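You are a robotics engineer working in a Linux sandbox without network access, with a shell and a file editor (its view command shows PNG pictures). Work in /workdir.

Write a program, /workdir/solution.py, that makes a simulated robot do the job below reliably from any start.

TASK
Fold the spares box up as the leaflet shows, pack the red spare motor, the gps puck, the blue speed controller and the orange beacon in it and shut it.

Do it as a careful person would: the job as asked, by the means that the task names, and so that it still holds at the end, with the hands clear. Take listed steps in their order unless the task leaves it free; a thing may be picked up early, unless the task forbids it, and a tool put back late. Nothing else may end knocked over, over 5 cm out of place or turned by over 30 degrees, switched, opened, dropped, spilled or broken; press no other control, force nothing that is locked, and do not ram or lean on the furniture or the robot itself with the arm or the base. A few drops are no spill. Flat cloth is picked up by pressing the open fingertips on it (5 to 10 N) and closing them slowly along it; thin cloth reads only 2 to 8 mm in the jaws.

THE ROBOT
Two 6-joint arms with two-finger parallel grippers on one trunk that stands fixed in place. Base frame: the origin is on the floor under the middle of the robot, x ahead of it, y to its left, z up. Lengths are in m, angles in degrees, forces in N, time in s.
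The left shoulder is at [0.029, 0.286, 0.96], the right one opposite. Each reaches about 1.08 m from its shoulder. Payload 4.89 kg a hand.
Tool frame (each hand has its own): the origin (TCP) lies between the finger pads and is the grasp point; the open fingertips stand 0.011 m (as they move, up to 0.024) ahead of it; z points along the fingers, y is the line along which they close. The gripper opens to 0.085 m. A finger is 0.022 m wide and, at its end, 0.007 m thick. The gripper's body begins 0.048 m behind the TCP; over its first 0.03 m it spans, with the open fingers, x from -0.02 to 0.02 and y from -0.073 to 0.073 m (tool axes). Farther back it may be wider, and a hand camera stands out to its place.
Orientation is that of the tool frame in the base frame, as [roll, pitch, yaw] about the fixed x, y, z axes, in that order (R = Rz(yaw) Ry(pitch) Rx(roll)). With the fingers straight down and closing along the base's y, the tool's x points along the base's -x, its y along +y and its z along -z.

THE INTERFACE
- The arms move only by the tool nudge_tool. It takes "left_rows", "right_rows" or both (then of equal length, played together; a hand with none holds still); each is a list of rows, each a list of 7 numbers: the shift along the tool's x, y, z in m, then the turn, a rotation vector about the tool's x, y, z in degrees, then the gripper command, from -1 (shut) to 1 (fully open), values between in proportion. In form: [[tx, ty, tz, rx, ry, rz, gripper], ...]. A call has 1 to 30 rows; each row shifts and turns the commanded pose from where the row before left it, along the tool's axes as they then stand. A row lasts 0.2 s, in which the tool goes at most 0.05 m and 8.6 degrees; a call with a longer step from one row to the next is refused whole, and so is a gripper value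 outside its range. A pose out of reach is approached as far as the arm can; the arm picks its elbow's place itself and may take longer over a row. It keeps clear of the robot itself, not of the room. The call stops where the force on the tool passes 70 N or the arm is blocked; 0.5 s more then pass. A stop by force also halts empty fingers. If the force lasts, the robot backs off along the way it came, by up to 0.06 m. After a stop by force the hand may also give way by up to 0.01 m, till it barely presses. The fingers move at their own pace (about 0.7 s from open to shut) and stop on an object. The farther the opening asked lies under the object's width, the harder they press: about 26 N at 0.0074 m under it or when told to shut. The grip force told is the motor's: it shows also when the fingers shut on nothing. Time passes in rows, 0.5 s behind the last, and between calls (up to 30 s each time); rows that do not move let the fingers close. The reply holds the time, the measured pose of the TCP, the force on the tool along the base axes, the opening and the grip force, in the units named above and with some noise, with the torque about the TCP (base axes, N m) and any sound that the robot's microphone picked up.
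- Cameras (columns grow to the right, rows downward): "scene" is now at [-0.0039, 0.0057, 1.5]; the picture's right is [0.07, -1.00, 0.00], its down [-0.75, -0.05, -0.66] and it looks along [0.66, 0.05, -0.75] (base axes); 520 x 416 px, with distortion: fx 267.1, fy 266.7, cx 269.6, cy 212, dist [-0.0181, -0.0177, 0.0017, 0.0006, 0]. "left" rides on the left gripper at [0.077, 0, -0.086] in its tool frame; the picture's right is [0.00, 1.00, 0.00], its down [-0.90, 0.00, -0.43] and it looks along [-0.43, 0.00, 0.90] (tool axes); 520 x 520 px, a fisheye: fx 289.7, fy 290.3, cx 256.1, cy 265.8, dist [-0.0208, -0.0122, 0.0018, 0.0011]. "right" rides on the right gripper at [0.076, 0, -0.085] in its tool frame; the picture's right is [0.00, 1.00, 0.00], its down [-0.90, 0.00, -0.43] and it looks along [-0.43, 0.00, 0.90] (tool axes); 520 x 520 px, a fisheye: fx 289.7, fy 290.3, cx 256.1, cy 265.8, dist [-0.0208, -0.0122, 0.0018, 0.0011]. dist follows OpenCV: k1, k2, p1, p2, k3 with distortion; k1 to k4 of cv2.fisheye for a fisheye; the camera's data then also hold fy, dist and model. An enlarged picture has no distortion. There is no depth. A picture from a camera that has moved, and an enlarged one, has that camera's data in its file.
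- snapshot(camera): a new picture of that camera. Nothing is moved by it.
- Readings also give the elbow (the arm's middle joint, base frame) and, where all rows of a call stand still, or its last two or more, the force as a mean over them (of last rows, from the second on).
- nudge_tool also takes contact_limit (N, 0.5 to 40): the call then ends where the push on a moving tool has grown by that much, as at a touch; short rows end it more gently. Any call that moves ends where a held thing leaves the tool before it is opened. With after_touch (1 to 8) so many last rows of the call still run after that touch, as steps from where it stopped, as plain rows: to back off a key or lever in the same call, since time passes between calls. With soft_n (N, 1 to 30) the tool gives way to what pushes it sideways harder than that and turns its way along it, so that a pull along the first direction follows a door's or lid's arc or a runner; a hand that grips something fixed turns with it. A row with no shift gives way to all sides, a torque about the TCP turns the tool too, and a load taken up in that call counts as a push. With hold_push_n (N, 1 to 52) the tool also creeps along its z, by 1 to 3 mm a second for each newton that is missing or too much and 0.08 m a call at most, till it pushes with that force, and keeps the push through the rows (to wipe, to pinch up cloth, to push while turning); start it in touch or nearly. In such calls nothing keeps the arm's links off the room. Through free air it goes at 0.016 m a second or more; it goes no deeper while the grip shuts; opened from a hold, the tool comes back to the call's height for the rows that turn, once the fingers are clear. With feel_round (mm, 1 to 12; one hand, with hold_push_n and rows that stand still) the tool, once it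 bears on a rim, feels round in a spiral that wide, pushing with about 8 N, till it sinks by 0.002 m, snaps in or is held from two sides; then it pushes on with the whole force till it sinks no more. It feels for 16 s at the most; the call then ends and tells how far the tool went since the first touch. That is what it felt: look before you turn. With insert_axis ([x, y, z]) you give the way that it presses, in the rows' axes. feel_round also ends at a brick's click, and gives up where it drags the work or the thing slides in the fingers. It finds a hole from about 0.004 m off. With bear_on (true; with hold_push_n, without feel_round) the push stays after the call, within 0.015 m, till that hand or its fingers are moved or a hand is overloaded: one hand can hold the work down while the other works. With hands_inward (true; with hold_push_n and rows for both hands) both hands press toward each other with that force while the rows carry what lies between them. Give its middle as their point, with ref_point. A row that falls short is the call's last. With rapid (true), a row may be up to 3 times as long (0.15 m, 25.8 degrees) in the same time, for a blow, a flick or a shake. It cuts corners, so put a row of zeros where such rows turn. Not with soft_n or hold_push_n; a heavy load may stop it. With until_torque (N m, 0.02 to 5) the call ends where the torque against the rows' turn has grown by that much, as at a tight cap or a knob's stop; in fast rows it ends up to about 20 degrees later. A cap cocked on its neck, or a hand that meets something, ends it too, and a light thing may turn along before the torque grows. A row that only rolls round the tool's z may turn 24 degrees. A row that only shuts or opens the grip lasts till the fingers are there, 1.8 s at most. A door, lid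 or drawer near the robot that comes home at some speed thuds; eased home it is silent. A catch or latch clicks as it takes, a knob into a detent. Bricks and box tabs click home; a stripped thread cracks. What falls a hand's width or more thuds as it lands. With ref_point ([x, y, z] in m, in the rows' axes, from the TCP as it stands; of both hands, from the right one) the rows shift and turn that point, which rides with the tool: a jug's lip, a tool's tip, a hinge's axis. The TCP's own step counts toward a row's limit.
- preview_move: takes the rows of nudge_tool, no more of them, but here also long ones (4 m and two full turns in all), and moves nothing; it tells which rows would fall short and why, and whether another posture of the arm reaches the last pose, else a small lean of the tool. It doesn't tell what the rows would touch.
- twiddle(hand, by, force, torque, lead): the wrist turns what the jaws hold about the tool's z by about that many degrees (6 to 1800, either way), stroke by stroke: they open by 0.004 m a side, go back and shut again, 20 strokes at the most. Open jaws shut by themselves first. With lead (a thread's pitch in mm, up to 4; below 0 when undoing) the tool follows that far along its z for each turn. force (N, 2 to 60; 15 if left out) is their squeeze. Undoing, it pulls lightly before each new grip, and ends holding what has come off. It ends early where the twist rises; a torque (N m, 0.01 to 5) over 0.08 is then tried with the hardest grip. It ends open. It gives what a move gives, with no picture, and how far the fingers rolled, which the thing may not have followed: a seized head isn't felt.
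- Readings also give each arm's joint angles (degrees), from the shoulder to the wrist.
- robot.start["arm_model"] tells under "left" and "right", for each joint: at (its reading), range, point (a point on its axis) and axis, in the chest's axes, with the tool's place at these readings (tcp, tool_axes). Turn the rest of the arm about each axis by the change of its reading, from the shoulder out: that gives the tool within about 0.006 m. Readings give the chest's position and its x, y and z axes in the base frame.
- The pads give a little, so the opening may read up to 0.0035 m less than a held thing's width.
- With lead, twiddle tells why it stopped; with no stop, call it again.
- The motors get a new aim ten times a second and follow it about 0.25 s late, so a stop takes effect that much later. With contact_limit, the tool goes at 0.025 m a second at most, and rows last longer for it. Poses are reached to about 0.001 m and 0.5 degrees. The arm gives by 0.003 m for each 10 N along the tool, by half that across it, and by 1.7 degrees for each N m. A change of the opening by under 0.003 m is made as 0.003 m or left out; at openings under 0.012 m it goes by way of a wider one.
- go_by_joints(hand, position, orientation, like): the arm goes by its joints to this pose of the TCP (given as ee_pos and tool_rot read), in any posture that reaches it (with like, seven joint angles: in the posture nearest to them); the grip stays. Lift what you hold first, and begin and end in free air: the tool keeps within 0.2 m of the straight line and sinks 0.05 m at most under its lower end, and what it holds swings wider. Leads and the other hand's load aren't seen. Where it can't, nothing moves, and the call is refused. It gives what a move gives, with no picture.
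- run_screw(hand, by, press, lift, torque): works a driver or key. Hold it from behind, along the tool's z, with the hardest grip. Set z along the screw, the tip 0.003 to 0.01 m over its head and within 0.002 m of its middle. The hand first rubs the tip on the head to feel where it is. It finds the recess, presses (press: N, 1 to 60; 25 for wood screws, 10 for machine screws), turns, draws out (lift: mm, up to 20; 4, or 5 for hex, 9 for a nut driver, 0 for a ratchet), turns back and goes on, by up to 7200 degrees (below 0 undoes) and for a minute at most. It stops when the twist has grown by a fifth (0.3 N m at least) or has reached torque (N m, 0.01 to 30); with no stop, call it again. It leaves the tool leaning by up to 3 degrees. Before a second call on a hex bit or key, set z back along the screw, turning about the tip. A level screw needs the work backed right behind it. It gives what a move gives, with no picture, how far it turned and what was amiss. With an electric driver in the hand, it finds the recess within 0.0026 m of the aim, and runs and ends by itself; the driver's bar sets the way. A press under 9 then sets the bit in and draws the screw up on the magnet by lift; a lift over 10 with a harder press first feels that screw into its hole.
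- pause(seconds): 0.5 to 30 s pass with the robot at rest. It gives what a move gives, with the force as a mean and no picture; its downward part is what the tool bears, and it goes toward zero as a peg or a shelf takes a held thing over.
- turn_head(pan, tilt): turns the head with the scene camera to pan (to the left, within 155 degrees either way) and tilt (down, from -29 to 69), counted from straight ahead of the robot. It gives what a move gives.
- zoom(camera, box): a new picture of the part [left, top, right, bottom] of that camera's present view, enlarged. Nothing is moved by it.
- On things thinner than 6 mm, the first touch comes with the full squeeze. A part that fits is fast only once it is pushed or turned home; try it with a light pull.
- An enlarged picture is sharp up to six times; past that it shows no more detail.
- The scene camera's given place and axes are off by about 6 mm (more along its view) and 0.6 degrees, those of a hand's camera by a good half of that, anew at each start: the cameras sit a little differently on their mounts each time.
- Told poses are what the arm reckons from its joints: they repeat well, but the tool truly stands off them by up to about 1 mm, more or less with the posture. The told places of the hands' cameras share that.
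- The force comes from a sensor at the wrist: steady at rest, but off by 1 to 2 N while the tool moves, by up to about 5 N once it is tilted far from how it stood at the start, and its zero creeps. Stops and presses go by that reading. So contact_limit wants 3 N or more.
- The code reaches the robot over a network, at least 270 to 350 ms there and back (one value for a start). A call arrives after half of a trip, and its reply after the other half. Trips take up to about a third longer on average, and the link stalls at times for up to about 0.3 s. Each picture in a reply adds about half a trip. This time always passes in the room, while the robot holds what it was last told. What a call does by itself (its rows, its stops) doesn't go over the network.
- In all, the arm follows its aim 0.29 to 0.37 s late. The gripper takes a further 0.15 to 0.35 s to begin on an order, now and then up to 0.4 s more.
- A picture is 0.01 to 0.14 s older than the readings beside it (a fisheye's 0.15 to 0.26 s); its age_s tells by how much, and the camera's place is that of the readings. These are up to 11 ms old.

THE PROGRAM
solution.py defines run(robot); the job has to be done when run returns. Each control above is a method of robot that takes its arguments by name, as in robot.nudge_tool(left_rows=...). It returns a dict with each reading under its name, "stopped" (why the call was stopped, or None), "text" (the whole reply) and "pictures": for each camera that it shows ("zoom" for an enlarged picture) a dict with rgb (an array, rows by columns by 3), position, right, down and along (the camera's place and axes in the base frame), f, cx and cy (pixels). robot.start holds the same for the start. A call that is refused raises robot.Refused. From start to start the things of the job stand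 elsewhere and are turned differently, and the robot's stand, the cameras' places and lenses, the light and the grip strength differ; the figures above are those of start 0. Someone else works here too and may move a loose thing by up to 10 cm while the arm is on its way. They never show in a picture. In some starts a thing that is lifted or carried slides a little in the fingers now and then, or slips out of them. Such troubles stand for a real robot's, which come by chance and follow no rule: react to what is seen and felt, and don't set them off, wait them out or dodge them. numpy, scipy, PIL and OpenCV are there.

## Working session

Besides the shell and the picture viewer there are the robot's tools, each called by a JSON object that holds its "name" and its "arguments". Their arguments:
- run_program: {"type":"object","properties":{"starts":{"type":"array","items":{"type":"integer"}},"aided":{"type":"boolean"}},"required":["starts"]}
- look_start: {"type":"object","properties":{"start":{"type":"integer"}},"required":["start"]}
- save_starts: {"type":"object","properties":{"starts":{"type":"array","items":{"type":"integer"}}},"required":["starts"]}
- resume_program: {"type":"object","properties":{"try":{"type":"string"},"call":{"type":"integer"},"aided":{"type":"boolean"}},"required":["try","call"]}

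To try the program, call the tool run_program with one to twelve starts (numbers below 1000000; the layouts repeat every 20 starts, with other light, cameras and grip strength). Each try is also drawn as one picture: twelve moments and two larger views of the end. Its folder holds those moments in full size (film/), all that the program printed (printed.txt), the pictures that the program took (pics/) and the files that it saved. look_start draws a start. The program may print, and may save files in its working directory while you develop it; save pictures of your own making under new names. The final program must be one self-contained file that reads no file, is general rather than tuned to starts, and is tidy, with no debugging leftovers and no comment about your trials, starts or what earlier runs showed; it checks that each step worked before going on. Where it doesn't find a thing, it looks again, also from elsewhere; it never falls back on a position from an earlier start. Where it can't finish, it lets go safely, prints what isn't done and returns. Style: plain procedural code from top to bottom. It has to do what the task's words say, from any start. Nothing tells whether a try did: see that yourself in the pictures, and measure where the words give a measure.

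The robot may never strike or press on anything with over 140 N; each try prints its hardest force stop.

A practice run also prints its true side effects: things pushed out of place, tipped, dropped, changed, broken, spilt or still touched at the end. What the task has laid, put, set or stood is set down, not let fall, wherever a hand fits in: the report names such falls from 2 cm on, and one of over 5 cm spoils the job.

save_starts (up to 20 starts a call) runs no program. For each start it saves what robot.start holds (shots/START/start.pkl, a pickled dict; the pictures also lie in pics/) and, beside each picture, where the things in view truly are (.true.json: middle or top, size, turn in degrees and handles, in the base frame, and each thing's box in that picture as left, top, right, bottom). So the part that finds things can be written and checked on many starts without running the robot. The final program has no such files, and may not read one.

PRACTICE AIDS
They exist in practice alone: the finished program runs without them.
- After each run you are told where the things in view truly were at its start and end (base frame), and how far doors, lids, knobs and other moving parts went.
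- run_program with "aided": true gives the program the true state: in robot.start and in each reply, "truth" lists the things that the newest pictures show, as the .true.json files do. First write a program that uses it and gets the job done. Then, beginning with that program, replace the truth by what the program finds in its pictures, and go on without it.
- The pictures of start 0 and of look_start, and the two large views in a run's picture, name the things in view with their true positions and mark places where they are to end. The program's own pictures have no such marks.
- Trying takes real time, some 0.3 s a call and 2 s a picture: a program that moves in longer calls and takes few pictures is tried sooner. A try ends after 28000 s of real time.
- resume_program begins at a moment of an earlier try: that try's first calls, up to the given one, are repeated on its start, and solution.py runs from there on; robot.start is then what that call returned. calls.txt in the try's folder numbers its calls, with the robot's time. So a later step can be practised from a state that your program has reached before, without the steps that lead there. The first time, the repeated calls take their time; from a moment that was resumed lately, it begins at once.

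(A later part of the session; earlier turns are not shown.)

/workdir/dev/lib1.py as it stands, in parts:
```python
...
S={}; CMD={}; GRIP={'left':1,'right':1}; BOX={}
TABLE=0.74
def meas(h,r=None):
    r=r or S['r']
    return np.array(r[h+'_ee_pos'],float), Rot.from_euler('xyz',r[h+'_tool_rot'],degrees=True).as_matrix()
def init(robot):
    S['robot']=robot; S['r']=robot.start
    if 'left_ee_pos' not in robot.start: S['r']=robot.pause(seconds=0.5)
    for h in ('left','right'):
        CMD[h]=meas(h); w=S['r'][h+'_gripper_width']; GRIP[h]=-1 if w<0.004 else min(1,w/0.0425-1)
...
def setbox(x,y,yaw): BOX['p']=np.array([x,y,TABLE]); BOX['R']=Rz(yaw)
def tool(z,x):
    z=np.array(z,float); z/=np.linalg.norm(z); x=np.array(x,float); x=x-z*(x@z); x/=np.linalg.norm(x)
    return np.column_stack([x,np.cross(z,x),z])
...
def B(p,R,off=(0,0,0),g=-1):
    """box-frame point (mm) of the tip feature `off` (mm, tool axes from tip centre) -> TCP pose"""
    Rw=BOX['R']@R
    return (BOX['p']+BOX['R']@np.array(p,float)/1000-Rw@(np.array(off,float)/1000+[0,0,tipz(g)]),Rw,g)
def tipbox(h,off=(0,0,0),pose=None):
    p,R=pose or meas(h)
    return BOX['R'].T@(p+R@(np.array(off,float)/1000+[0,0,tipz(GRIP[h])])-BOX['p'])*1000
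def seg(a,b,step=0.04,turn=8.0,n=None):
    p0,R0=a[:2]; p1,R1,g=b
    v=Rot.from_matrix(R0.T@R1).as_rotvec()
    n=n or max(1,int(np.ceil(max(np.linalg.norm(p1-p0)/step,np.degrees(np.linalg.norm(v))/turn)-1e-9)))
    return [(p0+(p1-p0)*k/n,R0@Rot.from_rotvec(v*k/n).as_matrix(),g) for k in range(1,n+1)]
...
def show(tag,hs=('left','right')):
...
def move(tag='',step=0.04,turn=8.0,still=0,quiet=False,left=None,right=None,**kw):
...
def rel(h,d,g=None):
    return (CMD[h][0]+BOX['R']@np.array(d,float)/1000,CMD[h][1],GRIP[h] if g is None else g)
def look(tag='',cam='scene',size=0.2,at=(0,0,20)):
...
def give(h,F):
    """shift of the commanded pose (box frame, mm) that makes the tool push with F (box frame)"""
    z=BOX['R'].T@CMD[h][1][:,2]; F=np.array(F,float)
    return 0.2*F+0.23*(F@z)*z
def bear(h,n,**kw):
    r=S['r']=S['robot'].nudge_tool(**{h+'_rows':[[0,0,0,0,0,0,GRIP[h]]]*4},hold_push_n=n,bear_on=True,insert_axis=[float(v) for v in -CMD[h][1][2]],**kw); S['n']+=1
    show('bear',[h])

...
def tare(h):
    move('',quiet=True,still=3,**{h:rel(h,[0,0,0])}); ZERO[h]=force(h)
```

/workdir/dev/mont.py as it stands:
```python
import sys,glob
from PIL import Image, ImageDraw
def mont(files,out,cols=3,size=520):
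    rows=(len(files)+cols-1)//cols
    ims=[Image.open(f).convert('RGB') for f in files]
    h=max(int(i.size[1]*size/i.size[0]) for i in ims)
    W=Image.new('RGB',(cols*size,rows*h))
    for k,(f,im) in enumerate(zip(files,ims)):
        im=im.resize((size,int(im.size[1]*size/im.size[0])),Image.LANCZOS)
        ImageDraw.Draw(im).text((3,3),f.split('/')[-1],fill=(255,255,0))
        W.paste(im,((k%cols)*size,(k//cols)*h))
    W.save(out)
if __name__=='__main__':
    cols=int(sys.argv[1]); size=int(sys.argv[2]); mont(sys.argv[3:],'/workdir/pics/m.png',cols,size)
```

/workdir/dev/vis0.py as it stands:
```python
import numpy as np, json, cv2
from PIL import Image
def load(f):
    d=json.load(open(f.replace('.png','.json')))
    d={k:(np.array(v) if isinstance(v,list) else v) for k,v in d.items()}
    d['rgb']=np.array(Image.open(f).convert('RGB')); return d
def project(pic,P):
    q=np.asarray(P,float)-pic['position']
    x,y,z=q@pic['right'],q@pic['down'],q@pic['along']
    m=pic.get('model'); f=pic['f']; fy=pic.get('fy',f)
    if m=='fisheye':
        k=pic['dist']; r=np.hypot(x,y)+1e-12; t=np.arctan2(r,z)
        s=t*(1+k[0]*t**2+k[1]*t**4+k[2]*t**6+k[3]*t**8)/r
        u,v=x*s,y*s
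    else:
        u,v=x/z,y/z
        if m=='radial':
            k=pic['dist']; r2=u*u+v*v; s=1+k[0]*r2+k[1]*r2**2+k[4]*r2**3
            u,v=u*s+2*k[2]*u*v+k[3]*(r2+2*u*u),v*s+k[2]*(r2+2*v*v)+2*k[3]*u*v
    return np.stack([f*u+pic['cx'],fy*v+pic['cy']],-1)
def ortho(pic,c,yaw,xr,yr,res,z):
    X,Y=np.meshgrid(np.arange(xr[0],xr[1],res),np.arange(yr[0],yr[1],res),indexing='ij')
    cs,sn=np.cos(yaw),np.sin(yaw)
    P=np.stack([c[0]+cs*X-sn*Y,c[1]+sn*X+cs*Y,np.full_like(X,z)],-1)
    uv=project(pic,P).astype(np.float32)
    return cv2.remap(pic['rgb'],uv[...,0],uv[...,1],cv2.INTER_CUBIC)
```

{"name": "resume_program", "arguments": {"try": "015_start2", "call": 16, "aided": true}}

```text
start 2: the program ran to its end; ended at 314 s after 38 calls; force stops 0; side effects: spares box is still touched; picture: runs/017_start2/film.png
truly, at the start (base frame, m): spares box middle [0.529, 0.071, 0.741], turned -176.0 degrees; red spare motor middle [0.662, -0.229, 0.751], turned 39.0 degrees; spares box inside top [0.529, 0.069, 0.743], turned -176.0 degrees; gps puck middle [0.754, -0.094, 0.749], turned -155.0 degrees; blue speed controller middle [0.755, 0.121, 0.748], turned 7.0 degrees; orange beacon middle [0.639, 0.31, 0.749], turned -103.0 degrees; spares box lid flap middle [0.548, -0.217, 0.741], turned to 0.0 degrees (shut 90.0, open 0.0); spares box left lid wing middle [0.647, -0.122, 0.741], turned to 0.0 degrees (shut 90.0, open 0.0); spares box lid middle [0.542, -0.126, 0.741], turned to 0.0 degrees (shut 90.0, open 0.0); spares box left front ear middle [0.638, 0.18, 0.741], turned to -0.0 degrees (shut 90.0, open 0.0); spares box left back ear middle [0.651, -0.022, 0.741], turned to 0.0 degrees (shut 90.0, open 0.0); gps mast middle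 [0.827, 0.667, 0.79], turned 90.0 degrees; spares box inner wall middle [0.519, 0.227, 0.741], turned to 0.0 degrees (shut 90.0, open 0.0); spares box right lid wing middle [0.436, -0.136, 0.741], turned to 0.0 degrees (shut 90.0, open 0.0); spares box wall top middle [0.521, 0.2, 0.741], turned to -0.0 degrees (shut 90.0, open 0.0); spares box back wall middle [0.536, -0.03, 0.741], turned to -0.0 degrees (shut 90.0, open 0.0)
truly, at the end (base frame, m): spares box middle [0.533, 0.072, 0.741], turned -176.0 degrees; red spare motor middle [0.662, -0.229, 0.751], turned 39.0 degrees; spares box inside top [0.533, 0.07, 0.743], turned -176.0 degrees; gps puck middle [0.754, -0.094, 0.749], turned -155.0 degrees; orange beacon middle [0.639, 0.31, 0.749], turned -103.0 degrees; spares box right side middle [0.438, 0.066, 0.766], turned to 81.6 degrees (shut 90.0, open 0.0); spares box left side middle [0.649, 0.079, 0.742], turned to 0.3 degrees (shut 90.0, open 0.0); spares box front wall middle [0.527, 0.173, 0.742], turned to 0.0 degrees (shut 90.0, open 0.0); spares box back wall middle [0.539, -0.029, 0.742], turned to 0.2 degrees (shut 90.0, open 0.0); spares box right back ear middle [0.444, -0.034, 0.766], turned to -0.9 degrees (shut 90.0, open 0.0); spares box right front ear middle [0.431, 0.168, 0.766], turned to -0.8 degrees (shut 90.0, open 0.0); spares box left back ear middle [0.655, -0.021, 0.742], turned to 0.3 degrees (shut 90.0, open 0.0); spares box left front ear middle [0.642, 0.182, 0.742], turned to 0.0 degrees (shut 90.0, open 0.0); spares box wall top middle [0.525, 0.201, 0.742], turned to -0.0 degrees (shut 90.0, open 0.0); spares box inner wall middle [0.523, 0.228, 0.742], turned to -0.0 degrees (shut 90.0, open 0.0); spares box lid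 middle [0.545, -0.125, 0.742], turned to -0.2 degrees (shut 90.0, open 0.0)
truly, parts that move: spares box lid flap turns from 90 (shut) to 0 (open) degrees: 0 at the start, 0 to 0 on the way, 0 at the end; spares box left lid wing turns from 90 (shut) to 0 (open) degrees: 0 at the start, 0 to 0 on the way, 0 at the end; spares box lid turns from 90 (shut) to 0 (open) degrees: 0 at the start, -0.2 to 0 on the way, -0.2 at the end; spares box left front ear turns from 90 (shut) to 0 (open) degrees: -0 at the start, -0 to -0 on the way, 0 at the end; spares box left back ear turns from 90 (shut) to 0 (open) degrees: 0 at the start, 0 to 0.3 on the way, 0.3 at the end; spares box inner wall turns from 90 (shut) to 0 (open) degrees: 0 at the start, 0 to 0 on the way, -0 at the end; spares box right lid wing turns from 90 (shut) to 0 (open) degrees: 0 at the start, 0 to 0 on the way, 0 at the end; spares box wall top turns from 90 (shut) to 0 (open) degrees: -0 at the start, -0 to -0 on the way, -0 at the end
[1]  |l 161.3,-0.3,15.3 e 0.3,-0.3,0.3 F -0.6,0.0,0.7 w0
to 120 torque 120 r 40.0 th 117.1 left 0
[6] LOOK released: box [0.532, 0.071, 0.741] -176.0 tilt 0; right side 62
to 120 torque 122 r 40.0 th 117.6 left 0
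[10] LOOK released: box [0.532, 0.071, 0.741] -176.0 tilt 0; right side 66
to 120 torque 129 r 39.7 th 117.3 left 10
to 120 torque 125 r 39.7 th 117.5 left -20
[14] LOOK released: box [0.532, 0.072, 0.741] -176.0 tilt 0; right side 70
to 120 torque 114 r 39.4 th 118.0 left 30
to 120 torque 98 r 39.5 th 118.2 left 0
[18] LOOK released: box [0.532, 0.072, 0.741] -176.0 tilt 0; right side 71
to 120 torque 107 r 38.8 th 118.4 left 90
to 120 torque 92 r 38.8 th 118.4 left 60
to 120 torque 93 r 38.8 th 118.4 left 30
to 120 torque 94 r 38.8 th 118.4 left 0
[22] LOOK released: box [0.533, 0.072, 0.741] -176.0 tilt 0; right side 71
to 138 torque 236 r 38.8 th 135.0 left 0
[26] LOOK released: box [0.533, 0.072, 0.741] -176.0 tilt 0; right front ear -1; right side 76; right back ear -1
to 138 torque 230 r 39.3 th 135.3 left 60
to 138 torque 209 r 39.4 th 135.6 left 30
to 138 torque 196 r 39.5 th 135.8 left 0
[30] LOOK released: box [0.533, 0.072, 0.741] -176.0 tilt 0; right front ear -1; right side 82; right back ear -1
```

```bash
cd /workdir; cat >> dev/lib1.py <<'E'
def lean(az,tilt,xaz):
    """tool pointing down, its body leaning by tilt toward box azimuth az, camera toward box azimuth xaz"""
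    a,x=np.radians([az,xaz])
    return Rot.from_rotvec(np.radians(tilt)*np.array([-np.sin(a),np.cos(a),0])).as_matrix()@tool([0,0,-1],[np.cos(x),np.sin(x),0])
def low(R,g=-1):
    """offset of the lowest edge of the fingertips"""
    return (-11*np.sign(round(R[2,0],3)),0,0)
def split(h,R):
    z=R[:,2]; ax=np.cross([0,0,-1],z); s=np.linalg.norm(ax)
    v=ax/s*np.arctan2(s,-z[2]) if s>1e-9 else np.zeros(3)
    x=Rot.from_rotvec(-v).apply(R[:,0]); mid=150 if h=='left' else -150
    return v,(np.degrees(np.arctan2(x[1],x[0]))-mid+180)%360-180+mid
def swing(h,a,b,step=0.04,turn=8.0):
    (v0,r0),(v1,r1)=split(h,a[1]),split(h,b[1])
    n=max(1,int(np.ceil(max(np.linalg.norm(b[0]-a[0])/step,(abs(r1-r0)+np.degrees(np.linalg.norm(v1-v0)))/turn))))
    out=[]
    for t in np.arange(1,n+1)/n:
        r=np.radians(r0+(r1-r0)*t)
        out.append((a[0]+(b[0]-a[0])*t,Rot.from_rotvec(v0+(v1-v0)*t).as_matrix()@tool([0,0,-1],[np.cos(r),np.sin(r),0]),b[2]))
    return out
def travel(tag='',H=0.13,**goals):
    P={}
    for h,b in goals.items():
        p,R=CMD[h]; up=(np.array([p[0],p[1],max(p[2],TABLE+H)]),R,GRIP[h]); over=(np.array([b[0][0],b[0][1],max(b[0][2],TABLE+H)]),b[1],b[2])
        P[h]=(seg(CMD[h],up),swing(h,up,over),seg(over,b,0.03))
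    out={h:[] for h in P}
    for k in range(3):
        n=max(len(P[h][k]) for h in P)
        for h in P: out[h]+=P[h][k]+[P[h][k][-1]]*(n-len(P[h][k]))
    move(tag,step=0.05,turn=8.5,**out)
def hold(h,x,y,R,g,n):
    o=low(R)
    move('',quiet=True,**{h:B([x,y,-1],R,o,g)},step=0.002,contact_limit=4)
    move('',quiet=True,**{h:rel(h,give(h,[0,0,-0.8*n]))},step=0.004)
    bear(h,n)
def release(h):
    move('',quiet=True,still=1,**{h:rel(h,[0,0,25])})
    move('',quiet=True,still=1,**{h:rel(h,[0,0,5])}); CMD[h]=meas(h)
def truebox(r=None):
    r=r or look('pose')
    T={t['name']:t for t in r['truth']}
    M={'spares box':(0,0),'spares box front wall':(0,-76.6),'spares box back wall':(0,76.6),'spares box left side':(-91.5,0),'spares box right side':(91.5,0)}
    if abs(T.get('spares box back wall',{}).get('now',9))<3: M.update({'spares box lid':(0,125.6),'spares box lid flap':(0,268.7),'spares box left lid wing':(-87,197.4),'spares box right lid wing':(87,197.4)})
    a=np.array([complex(*M[n])/1000 for n in M if n in T]); b=np.array([complex(*T[n].get('pivot',T[n]['centre'])[:2]) for n in M if n in T])
    if len(a)<2: print('no truth'); return
    q=((b-b.mean())*np.conj(a-a.mean())).sum(); q/=abs(q); c=b.mean()-q*a.mean()
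    setbox(c.real,c.imag,np.degrees(np.angle(q))); print('box',round(c.real,4),round(c.imag,4),round(np.degrees(np.angle(q)),2),len(a))
E
cat > dev/steps.py <<'E'
def side(s,push,holder):
    Rh=lean(90+90*s,30,0); Rp=lean(0,0,0); o=(-11*s,0,0)
    travel('side',**{holder:B([-40*s,0,12],Rh,low(Rh),1),push:B([147*s,0,8],Rp,o)})
    hold(holder,-40*s,0,Rh,1,45)
    tare(push)
    move('table',**{push:B([147*s,0,-3],Rp,o)},step=0.002,contact_limit=3)
    z=tipbox(push,o)[2]
    def at(t,r,d=0):
        t=np.radians(t); return B([s*(91.5+r*np.cos(t)+d*np.sin(t)),0,z+r*np.sin(t)-d*np.cos(t)],Rp,o)
    move('edge',**{push:[at(0,r) for r in (52,49,47,45.5,44)]+[at(t,44) for t in (0,4,9,15,22,30,38,46)]},still=1)
    z=1.5
    move('over',**{push:[at(54,42),at(62,41,1)]+[at(t,40,1.5) for t in np.linspace(70,139,8)]},still=3)
    S['r']=S['robot'].pause(seconds=8); S['n']+=1; show('held',[push])
    move('',quiet=True,**{push:[at(t,42,1.5) for t in (120,100,80,60)]+[at(50,60)]})
    release(holder)
def ear(h,sx,sy,T,wait):
    R=lean(0,0,0)
    def at(t):
        t=np.radians(t); u=np.array([-np.sin(t),np.cos(t)]); n=np.array([np.cos(t),np.sin(t)])
        c=np.array([91.5,73.2])+38*u+(1.5+max(11*abs(n[0])+6.5*abs(n[1]),7.5*abs(n[0])+13*abs(n[1])))*n
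        return B([sx*c[0],sy*c[1],20],R)
    travel('ear',H=0.10,**{h:B([sx*128,sy*111,20],R)})
    move('fold',**{h:[at(t) for t in np.linspace(0,T,14)]},step=0.012,still=3)
    S['r']=S['robot'].pause(seconds=wait); S['n']+=1
    move('',quiet=True,**{h:[at(t) for t in np.linspace(T,60,5)]})
def park(): travel('park',H=0.15,left=B([0,-300,200],lean(0,0,0)),right=B([0,330,200],lean(0,0,0)))
E
cat > dev/e.py <<'E'
def run(robot):
    init(robot); setbox(0.529,0.071,-176.2)
    side(1,'left','right')
    park(); truebox()
    side(-1,'right','left')
    park(); truebox()
    R=lean(90,15,90)
    travel('h',right=B([0,150,12],R,low(R),1)); hold('right',0,150,R,1,20)
    ear('left',1,-1,150,4); ear('left',-1,-1,150,4)
    release('right')
    R=lean(-90,15,-90)
    travel('h',left=B([0,-140,12],R,low(R),1)); hold('left',0,-140,R,1,20)
    ear('right',1,1,160,4); ear('right',-1,1,160,4)
    release('left')
    park(); truebox()
E
cat dev/vis0.py dev/lib1.py dev/steps.py dev/e.py > solution.py
```

```text
(no output)
```

{"name": "run_program", "arguments": {"starts": [2], "aided": true}}

```text
start 2: the program ran to its end; ended at 171 s after 59 calls; force stops 0; side effects: none; picture: runs/018_start2/film.png
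truly, at the start (base frame, m): spares box middle [0.529, 0.071, 0.741], turned -176.0 degrees; red spare motor middle [0.662, -0.229, 0.751], turned 39.0 degrees; spares box inside top [0.529, 0.069, 0.743], turned -176.0 degrees; gps puck middle [0.754, -0.094, 0.749], turned -155.0 degrees; blue speed controller middle [0.755, 0.121, 0.748], turned 7.0 degrees; orange beacon middle [0.639, 0.31, 0.749], turned -103.0 degrees; spares box lid flap middle [0.548, -0.217, 0.741], turned to 0.0 degrees (shut 90.0, open 0.0); spares box left lid wing middle [0.647, -0.122, 0.741], turned to 0.0 degrees (shut 90.0, open 0.0); spares box lid middle [0.542, -0.126, 0.741], turned to 0.0 degrees (shut 90.0, open 0.0); spares box left front ear middle [0.638, 0.18, 0.741], turned to -0.0 degrees (shut 90.0, open 0.0); spares box left back ear middle [0.651, -0.022, 0.741], turned to 0.0 degrees (shut 90.0, open 0.0); gps mast middle [0.827, 0.667, 0.79], turned 90.0 degrees; spares box inner wall middle [0.519, 0.227, 0.741], turned to 0.0 degrees (shut 90.0, open 0.0); spares box right lid wing middle [0.436, -0.136, 0.741], turned to 0.0 degrees (shut 90.0, open 0.0); spares box wall top middle [0.521, 0.2, 0.741], turned to -0.0 degrees (shut 90.0, open 0.0); spares box back wall middle [0.536, -0.03, 0.741], turned to -0.0 degrees (shut 90.0, open 0.0)
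truly, at the end (base frame, m): spares box middle [0.531, 0.071, 0.742], turned -176.0 degrees; red spare motor middle [0.662, -0.229, 0.751], turned 39.0 degrees; spares box inside top [0.531, 0.069, 0.743], turned -176.0 degrees; gps puck middle [0.754, -0.094, 0.749], turned -155.0 degrees; blue speed controller middle [0.755, 0.121, 0.748], turned 7.0 degrees; orange beacon middle [0.639, 0.31, 0.749], turned -103.0 degrees; spares box lid flap middle [0.549, -0.217, 0.742], turned to 0.0 degrees (shut 90.0, open 0.0); spares box lid middle [0.543, -0.126, 0.741], turned to 0.1 degrees (shut 90.0, open 0.0); spares box inner wall middle [0.521, 0.227, 0.742], turned to 0.5 degrees (shut 90.0, open 0.0); spares box left lid wing middle [0.649, -0.123, 0.742], turned to 0.1 degrees (shut 90.0, open 0.0); spares box right lid wing middle [0.438, -0.136, 0.742], turned to 0.2 degrees (shut 90.0, open 0.0); spares box wall top middle [0.523, 0.2, 0.742], turned to -0.4 degrees (shut 90.0, open 0.0); spares box front wall middle [0.525, 0.172, 0.742], turned to -0.0 degrees (shut 90.0, open 0.0); spares box right front ear middle [0.457, 0.143, 0.772], turned to 84.1 degrees (shut 90.0, open 0.0); spares box left front ear middle [0.595, 0.151, 0.772], turned to 83.4 degrees (shut 90.0, open 0.0); spares box back wall middle [0.537, -0.03, 0.742], turned to -0.1 degrees (shut 90.0, open 0.0)
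truly, parts that move: spares box lid flap turns from 90 (shut) to 0 (open) degrees: 0 at the start, 0 to 0 on the way, 0 at the end; spares box left lid wing turns from 90 (shut) to 0 (open) degrees: 0 at the start, 0 to 0.2 on the way, 0.1 at the end; spares box lid turns from 90 (shut) to 0 (open) degrees: 0 at the start, -0.1 to 0.1 on the way, 0.1 at the end; spares box left front ear turns from 90 (shut) to 0 (open) degrees: -0 at the start, -2.7 to 143.2 on the way, 83.4 at the end; spares box left back ear turns from 90 (shut) to 0 (open) degrees: 0 at the start, -2.7 to 153.6 on the way, 89.8 at the end; spares box inner wall turns from 90 (shut) to 0 (open) degrees: 0 at the start, 0 to 0.6 on the way, 0.5 at the end; spares box right lid wing turns from 90 (shut) to 0 (open) degrees: 0 at the start, 0 to 0.2 on the way, 0.2 at the end; spares box wall top turns from 90 (shut) to 0 (open) degrees: -0 at the start, -0.4 to -0 on the way, -0.4 at the end
[1] side |l 158.6,0.7,8.5 e 0.5,0.6,0.5 F -0.8,0.7,1.0 w0 |r -30.5,-0.6,17.8 e -0.0,-0.6,0.3 F 0.4,0.2,-0.1 w85
[4] bear |r -30.3,-0.6,7.6 e -3.3,-0.6,12.1 F 3.0,5.3,42.5 w86
[6] table |l 158.9,0.4,0.2 e 0.9,0.3,0.0 F 0.3,-0.3,0.3 w0 STOP touch
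[7] edge |l 139.0,-0.1,33.2 e 5.6,-0.1,1.4 F 15.0,-1.1,6.3 w0
[8] over |l 75.4,0.9,29.8 e 2.0,0.7,0.9 F 4.5,1.4,3.0 w0
[9] held |l 75.2,0.7,29.7 e 1.8,0.5,0.8 F 4.6,2.3,2.8 w0
[13] park |l 0.6,-300.5,197.5 e 0.6,-0.6,-2.5 F 0.8,-0.3,-0.1 w0 |r -0.5,330.2,199.8 e -0.5,0.3,-0.2 F 0.1,-0.6,-0.9 w0
[15] LOOK pose: box [0.53, 0.071, 0.741] -176.0 tilt 0; right front ear -1; right back ear -1
box 0.53 0.0713 -176.28 2
[16] side |l 30.0,0.9,17.2 e -0.5,0.9,-0.3 F 1.1,0.3,-0.9 w85 |r -157.8,-0.6,8.9 e 0.1,-0.6,0.9 F 0.2,-0.7,0.0 w0
[19] bear |l 29.5,1.4,7.5 e 2.6,1.4,12.3 F 13.2,-4.5,42.0 w86
[21] table |r -158.4,-0.6,0.1 e -0.4,-0.6,0.0 F 0.4,0.1,0.8 w0 STOP touch
[22] edge |r -137.4,-0.2,35.5 e -4.0,-0.0,3.7 F -11.1,-1.3,4.6 w0
[23] over |r -75.2,0.2,30.7 e -1.8,0.2,1.8 F -4.9,-0.8,1.9 w0
[24] held |r -75.1,0.4,30.5 e -1.7,0.4,1.6 F -4.7,-0.6,1.7 w0
[28] park |l 0.7,-301.0,199.4 e 0.8,-1.0,-0.6 F 0.6,-0.4,-0.2 w0 |r -1.6,330.2,200.1 e -1.6,0.3,0.1 F -0.5,0.2,-0.4 w0
[29] LOOK pose: box [0.531, 0.071, 0.741] -176.0 tilt 0; right front ear -1; left front ear -1; left back ear -1
box 0.531 0.0708 -176.24 2
[30] h |r -1.0,138.8,15.1 e -1.0,-0.5,0.2 F -0.5,0.4,0.7 w85
[33] bear |r -1.7,138.8,5.5 e -1.7,0.3,5.8 F 1.8,1.1,18.6 w86
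[34] ear |l 128.2,-111.5,19.3 e 0.3,-0.5,-0.7 F 0.7,-0.1,-0.2 w0
[35] fold |l 60.1,-48.0,19.8 e 0.2,-0.5,-0.2 F 0.5,-1.3,0.2 w0
[38] ear |l -127.5,-111.8,20.6 e 0.5,-0.9,0.6 F 0.9,0.1,-0.1 w0
[39] fold |l -59.6,-48.4,19.7 e 0.5,-0.9,-0.3 F 1.5,-0.6,0.1 w0
[44] h |l 0.6,-129.9,14.0 e 0.6,-0.6,-0.9 F 0.3,-0.3,0.4 w85
[47] bear |l -0.4,-129.8,5.4 e -0.4,-1.3,5.9 F 2.5,-3.2,18.6 w86
[48] ear |r 128.7,111.2,20.1 e 0.7,0.3,0.1 F 0.0,0.5,-0.1 w0
[49] fold |r 65.6,42.6,20.5 e 0.4,0.4,0.5 F -0.6,1.0,-0.2 w0
[52] ear |r -127.9,110.7,20.5 e 0.1,-0.2,0.5 F 0.3,0.2,0.4 w0
[53] fold |r -64.5,42.0,20.4 e 0.8,-0.2,0.4 F 1.0,1.0,0.1 w0
[58] park |l 0.1,-300.4,199.9 e 0.1,-0.4,-0.1 F 0.6,-0.2,-0.3 w0 |r -0.3,329.8,199.9 e -0.2,-0.1,-0.1 F -0.1,0.3,-0.5 w0
[59] LOOK pose: box [0.531, 0.071, 0.742] -176.0 tilt 0; right front ear 84; left front ear 83
box 0.5309 0.0706 -176.41 7
```

```bash
cd /workdir; d=$(ls -d runs/* | tail -1); python3 dev/mont.py 3 520 $(ls $d/pics/*zoom.png)
```

```text
(no output)
```

View /workdir/pics/m.png

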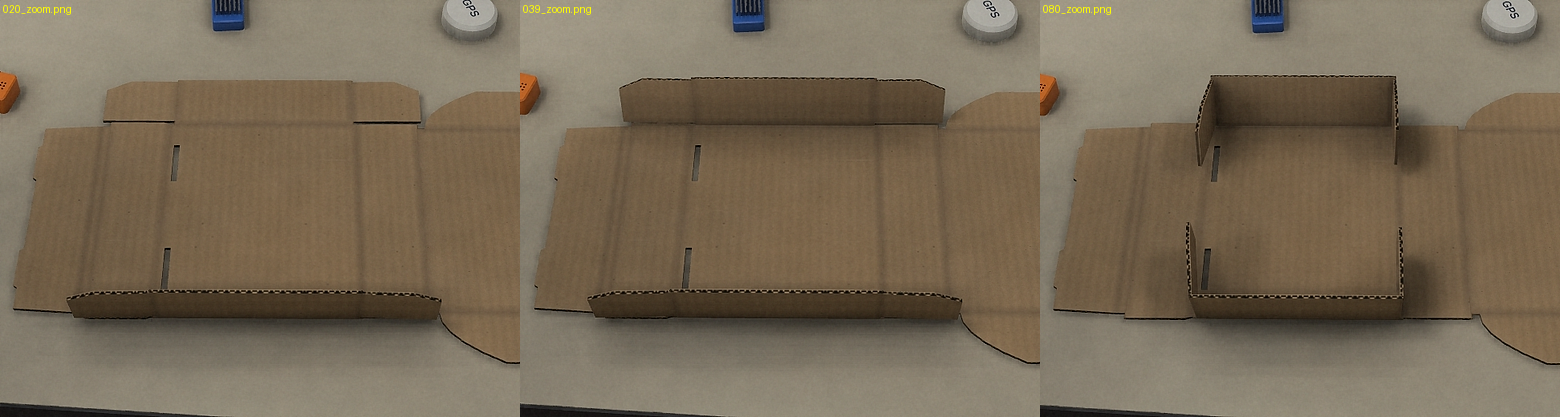

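```bash
cd /workdir; ls; ls dev tries 2>/dev/null; cat dev/vis0.py dev/lib1.py dev/steps.py dev/e.py
```

```text
dev
pics
runs
shots
solution.py
start0
dev:
e.py
lib0.py
lib1.py
mont.py
steps.py
vis0.py
import numpy as np, json, cv2
from PIL import Image
def load(f):
    d=json.load(open(f.replace('.png','.json')))
    d={k:(np.array(v) if isinstance(v,list) else v) for k,v in d.items()}
    d['rgb']=np.array(Image.open(f).convert('RGB')); return d
def project(pic,P):
    q=np.asarray(P,float)-pic['position']
    x,y,z=q@pic['right'],q@pic['down'],q@pic['along']
    m=pic.get('model'); f=pic['f']; fy=pic.get('fy',f)
    if m=='fisheye':
        k=pic['dist']; r=np.hypot(x,y)+1e-12; t=np.arctan2(r,z)
        s=t*(1+k[0]*t**2+k[1]*t**4+k[2]*t**6+k[3]*t**8)/r
        u,v=x*s,y*s
    else:
        u,v=x/z,y/z
        if m=='radial':
            k=pic['dist']; r2=u*u+v*v; s=1+k[0]*r2+k[1]*r2**2+k[4]*r2**3
            u,v=u*s+2*k[2]*u*v+k[3]*(r2+2*u*u),v*s+k[2]*(r2+2*v*v)+2*k[3]*u*v
    return np.stack([f*u+pic['cx'],fy*v+pic['cy']],-1)
def ortho(pic,c,yaw,xr,yr,res,z):
    X,Y=np.meshgrid(np.arange(xr[0],xr[1],res),np.arange(yr[0],yr[1],res),indexing='ij')
    cs,sn=np.cos(yaw),np.sin(yaw)
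    P=np.stack([c[0]+cs*X-sn*Y,c[1]+sn*X+cs*Y,np.full_like(X,z)],-1)
    uv=project(pic,P).astype(np.float32)
    return cv2.remap(pic['rgb'],uv[...,0],uv[...,1],cv2.INTER_CUBIC)
import numpy as np, time
np.set_printoptions(suppress=True)
from scipy.spatial.transform import Rotation as Rot
S={}; CMD={}; GRIP={'left':1,'right':1}; BOX={}
TABLE=0.74
def meas(h,r=None):
    r=r or S['r']
    return np.array(r[h+'_ee_pos'],float), Rot.from_euler('xyz',r[h+'_tool_rot'],degrees=True).as_matrix()
def init(robot):
    S['robot']=robot; S['r']=robot.start
    if 'left_ee_pos' not in robot.start: S['r']=robot.pause(seconds=0.5)
    for h in ('left','right'):
        CMD[h]=meas(h); w=S['r'][h+'_gripper_width']; GRIP[h]=-1 if w<0.004 else min(1,w/0.0425-1)
def Rz(a): return Rot.from_euler('z',a,degrees=True).as_matrix()
def Rx(a): return Rot.from_euler('x',a,degrees=True).as_matrix()
def Ry(a): return Rot.from_euler('y',a,degrees=True).as_matrix()
def setbox(x,y,yaw): BOX['p']=np.array([x,y,TABLE]); BOX['R']=Rz(yaw)
def tool(z,x):
    z=np.array(z,float); z/=np.linalg.norm(z); x=np.array(x,float); x=x-z*(x@z); x/=np.linalg.norm(x)
    return np.column_stack([x,np.cross(z,x),z])
def tipz(g):
    w=(g+1)*0.0425
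    return 0.0238-0.057+np.sqrt(0.0571**2-(w/2-0.0055)**2)+0.0002
def B(p,R,off=(0,0,0),g=-1):
    """box-frame point (mm) of the tip feature `off` (mm, tool axes from tip centre) -> TCP pose"""
    Rw=BOX['R']@R
    return (BOX['p']+BOX['R']@np.array(p,float)/1000-Rw@(np.array(off,float)/1000+[0,0,tipz(g)]),Rw,g)
def tipbox(h,off=(0,0,0),pose=None):
    p,R=pose or meas(h)
    return BOX['R'].T@(p+R@(np.array(off,float)/1000+[0,0,tipz(GRIP[h])])-BOX['p'])*1000
def seg(a,b,step=0.04,turn=8.0,n=None):
    p0,R0=a[:2]; p1,R1,g=b
    v=Rot.from_matrix(R0.T@R1).as_rotvec()
    n=n or max(1,int(np.ceil(max(np.linalg.norm(p1-p0)/step,np.degrees(np.linalg.norm(v))/turn)-1e-9)))
    return [(p0+(p1-p0)*k/n,R0@Rot.from_rotvec(v*k/n).as_matrix(),g) for k in range(1,n+1)]
def rows(a,path):
    out=[]
    for b in path:
        out.append([*map(float,a[1].T@(b[0]-a[0])),*map(float,Rot.from_matrix(a[1].T@b[1]).as_rotvec(degrees=True)),float(b[2])]); a=b
    return out
def force(h):
    r=S['r']; return np.array(r.get(h+'_mean force',r[h+'_contact_force']),float)
def show(tag,hs=('left','right')):
    r=S['r']; s=f"[{S.get('n',0)}] {tag}"
    for h in hs:
        e=BOX['R'].T@(meas(h)[0]-CMD[h][0])*1000
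        f=lambda v:','.join('%.1f'%x for x in v); s+=f" |{h[0]} {f(tipbox(h))} e {f(e)} F {f(BOX['R'].T@(force(h)-ZERO[h]))} w{r[h+'_gripper_width']*1000:.0f}"
    if r['stopped']: s+=' STOP '+('touch' if 'as was asked' in r['stopped'] else r['stopped'][:150])
    for l in r['text'].split('\n'):
        if any(k in l for k in ('sound','heard','click','short','thud')): s+=' ## '+l[:200]
    print(s)
def move(tag='',step=0.04,turn=8.0,still=0,quiet=False,left=None,right=None,**kw):
    P={}
    for h,w in (('left',left),('right',right)):
        if w is not None: P[h]=[w] if isinstance(w,tuple) else list(w)
    N=max(map(len,P.values()))
    out={h:[] for h in P}; cur={h:CMD[h] for h in P}
    for k in range(N):
        tg={h:P[h][min(k,len(P[h])-1)] for h in P}
        n=max(len(seg(cur[h],tg[h],step,turn)) for h in P)
        for h in P: out[h]+=seg(cur[h],tg[h],n=n); cur[h]=tg[h]
    for h in P: out[h]+=[out[h][-1]]*still
    n=len(next(iter(out.values())))
    for i in range(0,n,30):
        r=S['r']=S['robot'].nudge_tool(**{h+'_rows':rows(CMD[h],out[h][i:i+30]) for h in P},**kw); S['n']=S.get('n',0)+1
        if 'out of reach' in r['text']:
            show(tag,list(P)); raise SystemExit('short')
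        for h in P:
            ch=out[h][i:i+30]
            if r['stopped']:
                pts=[CMD[h]]+ch; m=meas(h)[0]; best=None
                for a,b in zip(pts,pts[1:]):
                    d=b[0]-a[0]; t=np.clip((m-a[0])@d/max(d@d,1e-12),0,1); e=np.linalg.norm(a[0]+t*d-m)
                    if best is None or e<best[0]: best=(e,a[0]+t*d,a[1]@Rot.from_rotvec(t*Rot.from_matrix(a[1].T@b[1]).as_rotvec()).as_matrix(),b[2])
                CMD[h]=best[1:3] if best[0]<0.004 else meas(h); GRIP[h]=best[3]
            else: CMD[h]=ch[-1][:2]; GRIP[h]=ch[-1][2]
        if r['stopped']: break
    if not quiet: show(tag,list(P))
    return r['stopped']
def rel(h,d,g=None):
    return (CMD[h][0]+BOX['R']@np.array(d,float)/1000,CMD[h][1],GRIP[h] if g is None else g)
def look(tag='',cam='scene',size=0.2,at=(0,0,20)):
    robot=S['robot']
    if cam=='scene':
        sc=S.get('sc')
        if sc is None: sc=S['sc']=robot.snapshot(camera='scene')['pictures']['scene']; S['n']=S.get('n',0)+1
        P=BOX['p']+BOX['R']@np.array(at)/1000
        uv=project(sc,P); w=size*sc['f']/np.linalg.norm(P-sc['position'])
        r=robot.zoom(camera='scene',box=[uv[0]-w,uv[1]-0.8*w,uv[0]+w,uv[1]+0.8*w])
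    else: r=robot.snapshot(camera=cam)
    S['n']=S.get('n',0)+1
    T=r.get('truth') or []
    if isinstance(T,dict): T=T.get('things',[])
    print(f"[{S['n']}] LOOK {tag}:",'; '.join((t['name'].replace('spares box ','')+' %.0f'%t['now']) if 'now' in t else f"box {t['centre']} {t['yaw']} tilt {t['tilt']}" for t in T if t['name']=='spares box' or abs(t.get('now',0))>0.6))
    return r
def give(h,F):
    """shift of the commanded pose (box frame, mm) that makes the tool push with F (box frame)"""
    z=BOX['R'].T@CMD[h][1][:,2]; F=np.array(F,float)
    return 0.2*F+0.23*(F@z)*z
def bear(h,n,**kw):
    r=S['r']=S['robot'].nudge_tool(**{h+'_rows':[[0,0,0,0,0,0,GRIP[h]]]*4},hold_push_n=n,bear_on=True,insert_axis=[float(v) for v in -CMD[h][1][2]],**kw); S['n']+=1
    show('bear',[h])

def resync(h,d=(0,0,25)):
    move('',quiet=True,still=2,**{h:rel(h,d)}); CMD[h]=meas(h)

ZERO={'left':np.zeros(3),'right':np.zeros(3)}
def tare(h):
    move('',quiet=True,still=3,**{h:rel(h,[0,0,0])}); ZERO[h]=force(h)
def lean(az,tilt,xaz):
    """tool pointing down, its body leaning by tilt toward box azimuth az, camera toward box azimuth xaz"""
    a,x=np.radians([az,xaz])
    return Rot.from_rotvec(np.radians(tilt)*np.array([-np.sin(a),np.cos(a),0])).as_matrix()@tool([0,0,-1],[np.cos(x),np.sin(x),0])
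def low(R,g=-1):
    """offset of the lowest edge of the fingertips"""
    return (-11*np.sign(round(R[2,0],3)),0,0)
def split(h,R):
    z=R[:,2]; ax=np.cross([0,0,-1],z); s=np.linalg.norm(ax)
    v=ax/s*np.arctan2(s,-z[2]) if s>1e-9 else np.zeros(3)
    x=Rot.from_rotvec(-v).apply(R[:,0]); mid=150 if h=='left' else -150
    return v,(np.degrees(np.arctan2(x[1],x[0]))-mid+180)%360-180+mid
def swing(h,a,b,step=0.04,turn=8.0):
    (v0,r0),(v1,r1)=split(h,a[1]),split(h,b[1])
    n=max(1,int(np.ceil(max(np.linalg.norm(b[0]-a[0])/step,(abs(r1-r0)+np.degrees(np.linalg.norm(v1-v0)))/turn))))
    out=[]
    for t in np.arange(1,n+1)/n:
        r=np.radians(r0+(r1-r0)*t)
        out.append((a[0]+(b[0]-a[0])*t,Rot.from_rotvec(v0+(v1-v0)*t).as_matrix()@tool([0,0,-1],[np.cos(r),np.sin(r),0]),b[2]))
    return out
def travel(tag='',H=0.13,**goals):
    P={}
    for h,b in goals.items():
        p,R=CMD[h]; up=(np.array([p[0],p[1],max(p[2],TABLE+H)]),R,GRIP[h]); over=(np.array([b[0][0],b[0][1],max(b[0][2],TABLE+H)]),b[1],b[2])
        P[h]=(seg(CMD[h],up),swing(h,up,over),seg(over,b,0.03))
    out={h:[] for h in P}
    for k in range(3):
        n=max(len(P[h][k]) for h in P)
        for h in P: out[h]+=P[h][k]+[P[h][k][-1]]*(n-len(P[h][k]))
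    move(tag,step=0.05,turn=8.5,**out)
def hold(h,x,y,R,g,n):
    o=low(R)
    move('',quiet=True,**{h:B([x,y,-1],R,o,g)},step=0.002,contact_limit=4)
    move('',quiet=True,**{h:rel(h,give(h,[0,0,-0.8*n]))},step=0.004)
    bear(h,n)
def release(h):
    move('',quiet=True,still=1,**{h:rel(h,[0,0,25])})
    move('',quiet=True,still=1,**{h:rel(h,[0,0,5])}); CMD[h]=meas(h)
def truebox(r=None):
    r=r or look('pose')
    T={t['name']:t for t in r['truth']}
    M={'spares box':(0,0),'spares box front wall':(0,-76.6),'spares box back wall':(0,76.6),'spares box left side':(-91.5,0),'spares box right side':(91.5,0)}
    if abs(T.get('spares box back wall',{}).get('now',9))<3: M.update({'spares box lid':(0,125.6),'spares box lid flap':(0,268.7),'spares box left lid wing':(-87,197.4),'spares box right lid wing':(87,197.4)})
    a=np.array([complex(*M[n])/1000 for n in M if n in T]); b=np.array([complex(*T[n].get('pivot',T[n]['centre'])[:2]) for n in M if n in T])
    if len(a)<2: print('no truth'); return
    q=((b-b.mean())*np.conj(a-a.mean())).sum(); q/=abs(q); c=b.mean()-q*a.mean()
    setbox(c.real,c.imag,np.degrees(np.angle(q))); print('box',round(c.real,4),round(c.imag,4),round(np.degrees(np.angle(q)),2),len(a))
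def side(s,push,holder):
    Rh=lean(90+90*s,30,0); Rp=lean(0,0,0); o=(-11*s,0,0)
    travel('side',**{holder:B([-40*s,0,12],Rh,low(Rh),1),push:B([147*s,0,8],Rp,o)})
    hold(holder,-40*s,0,Rh,1,45)
    tare(push)
    move('table',**{push:B([147*s,0,-3],Rp,o)},step=0.002,contact_limit=3)
    z=tipbox(push,o)[2]
    def at(t,r,d=0):
        t=np.radians(t); return B([s*(91.5+r*np.cos(t)+d*np.sin(t)),0,z+r*np.sin(t)-d*np.cos(t)],Rp,o)
    move('edge',**{push:[at(0,r) for r in (52,49,47,45.5,44)]+[at(t,44) for t in (0,4,9,15,22,30,38,46)]},still=1)
    z=1.5
    move('over',**{push:[at(54,42),at(62,41,1)]+[at(t,40,1.5) for t in np.linspace(70,139,8)]},still=3)
    S['r']=S['robot'].pause(seconds=8); S['n']+=1; show('held',[push])
    move('',quiet=True,**{push:[at(t,42,1.5) for t in (120,100,80,60)]+[at(50,60)]})
    release(holder)
def ear(h,sx,sy,T,wait):
    R=lean(0,0,0)
    def at(t):
        t=np.radians(t); u=np.array([-np.sin(t),np.cos(t)]); n=np.array([np.cos(t),np.sin(t)])
        c=np.array([91.5,73.2])+38*u+(1.5+max(11*abs(n[0])+6.5*abs(n[1]),7.5*abs(n[0])+13*abs(n[1])))*n
        return B([sx*c[0],sy*c[1],20],R)
    travel('ear',H=0.10,**{h:B([sx*128,sy*111,20],R)})
    move('fold',**{h:[at(t) for t in np.linspace(0,T,14)]},step=0.012,still=3)
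    S['r']=S['robot'].pause(seconds=wait); S['n']+=1
    move('',quiet=True,**{h:[at(t) for t in np.linspace(T,60,5)]})
def park(): travel('park',H=0.15,left=B([0,-300,200],lean(0,0,0)),right=B([0,330,200],lean(0,0,0)))
def run(robot):
    init(robot); setbox(0.529,0.071,-176.2)
    side(1,'left','right')
    park(); truebox()
    side(-1,'right','left')
    park(); truebox()
    R=lean(90,15,90)
    travel('h',right=B([0,150,12],R,low(R),1)); hold('right',0,150,R,1,20)
    ear('left',1,-1,150,4); ear('left',-1,-1,150,4)
    release('right')
    R=lean(-90,15,-90)
    travel('h',left=B([0,-140,12],R,low(R),1)); hold('left',0,-140,R,1,20)
    ear('right',1,1,160,4); ear('right',-1,1,160,4)
    release('left')
    park(); truebox()
```

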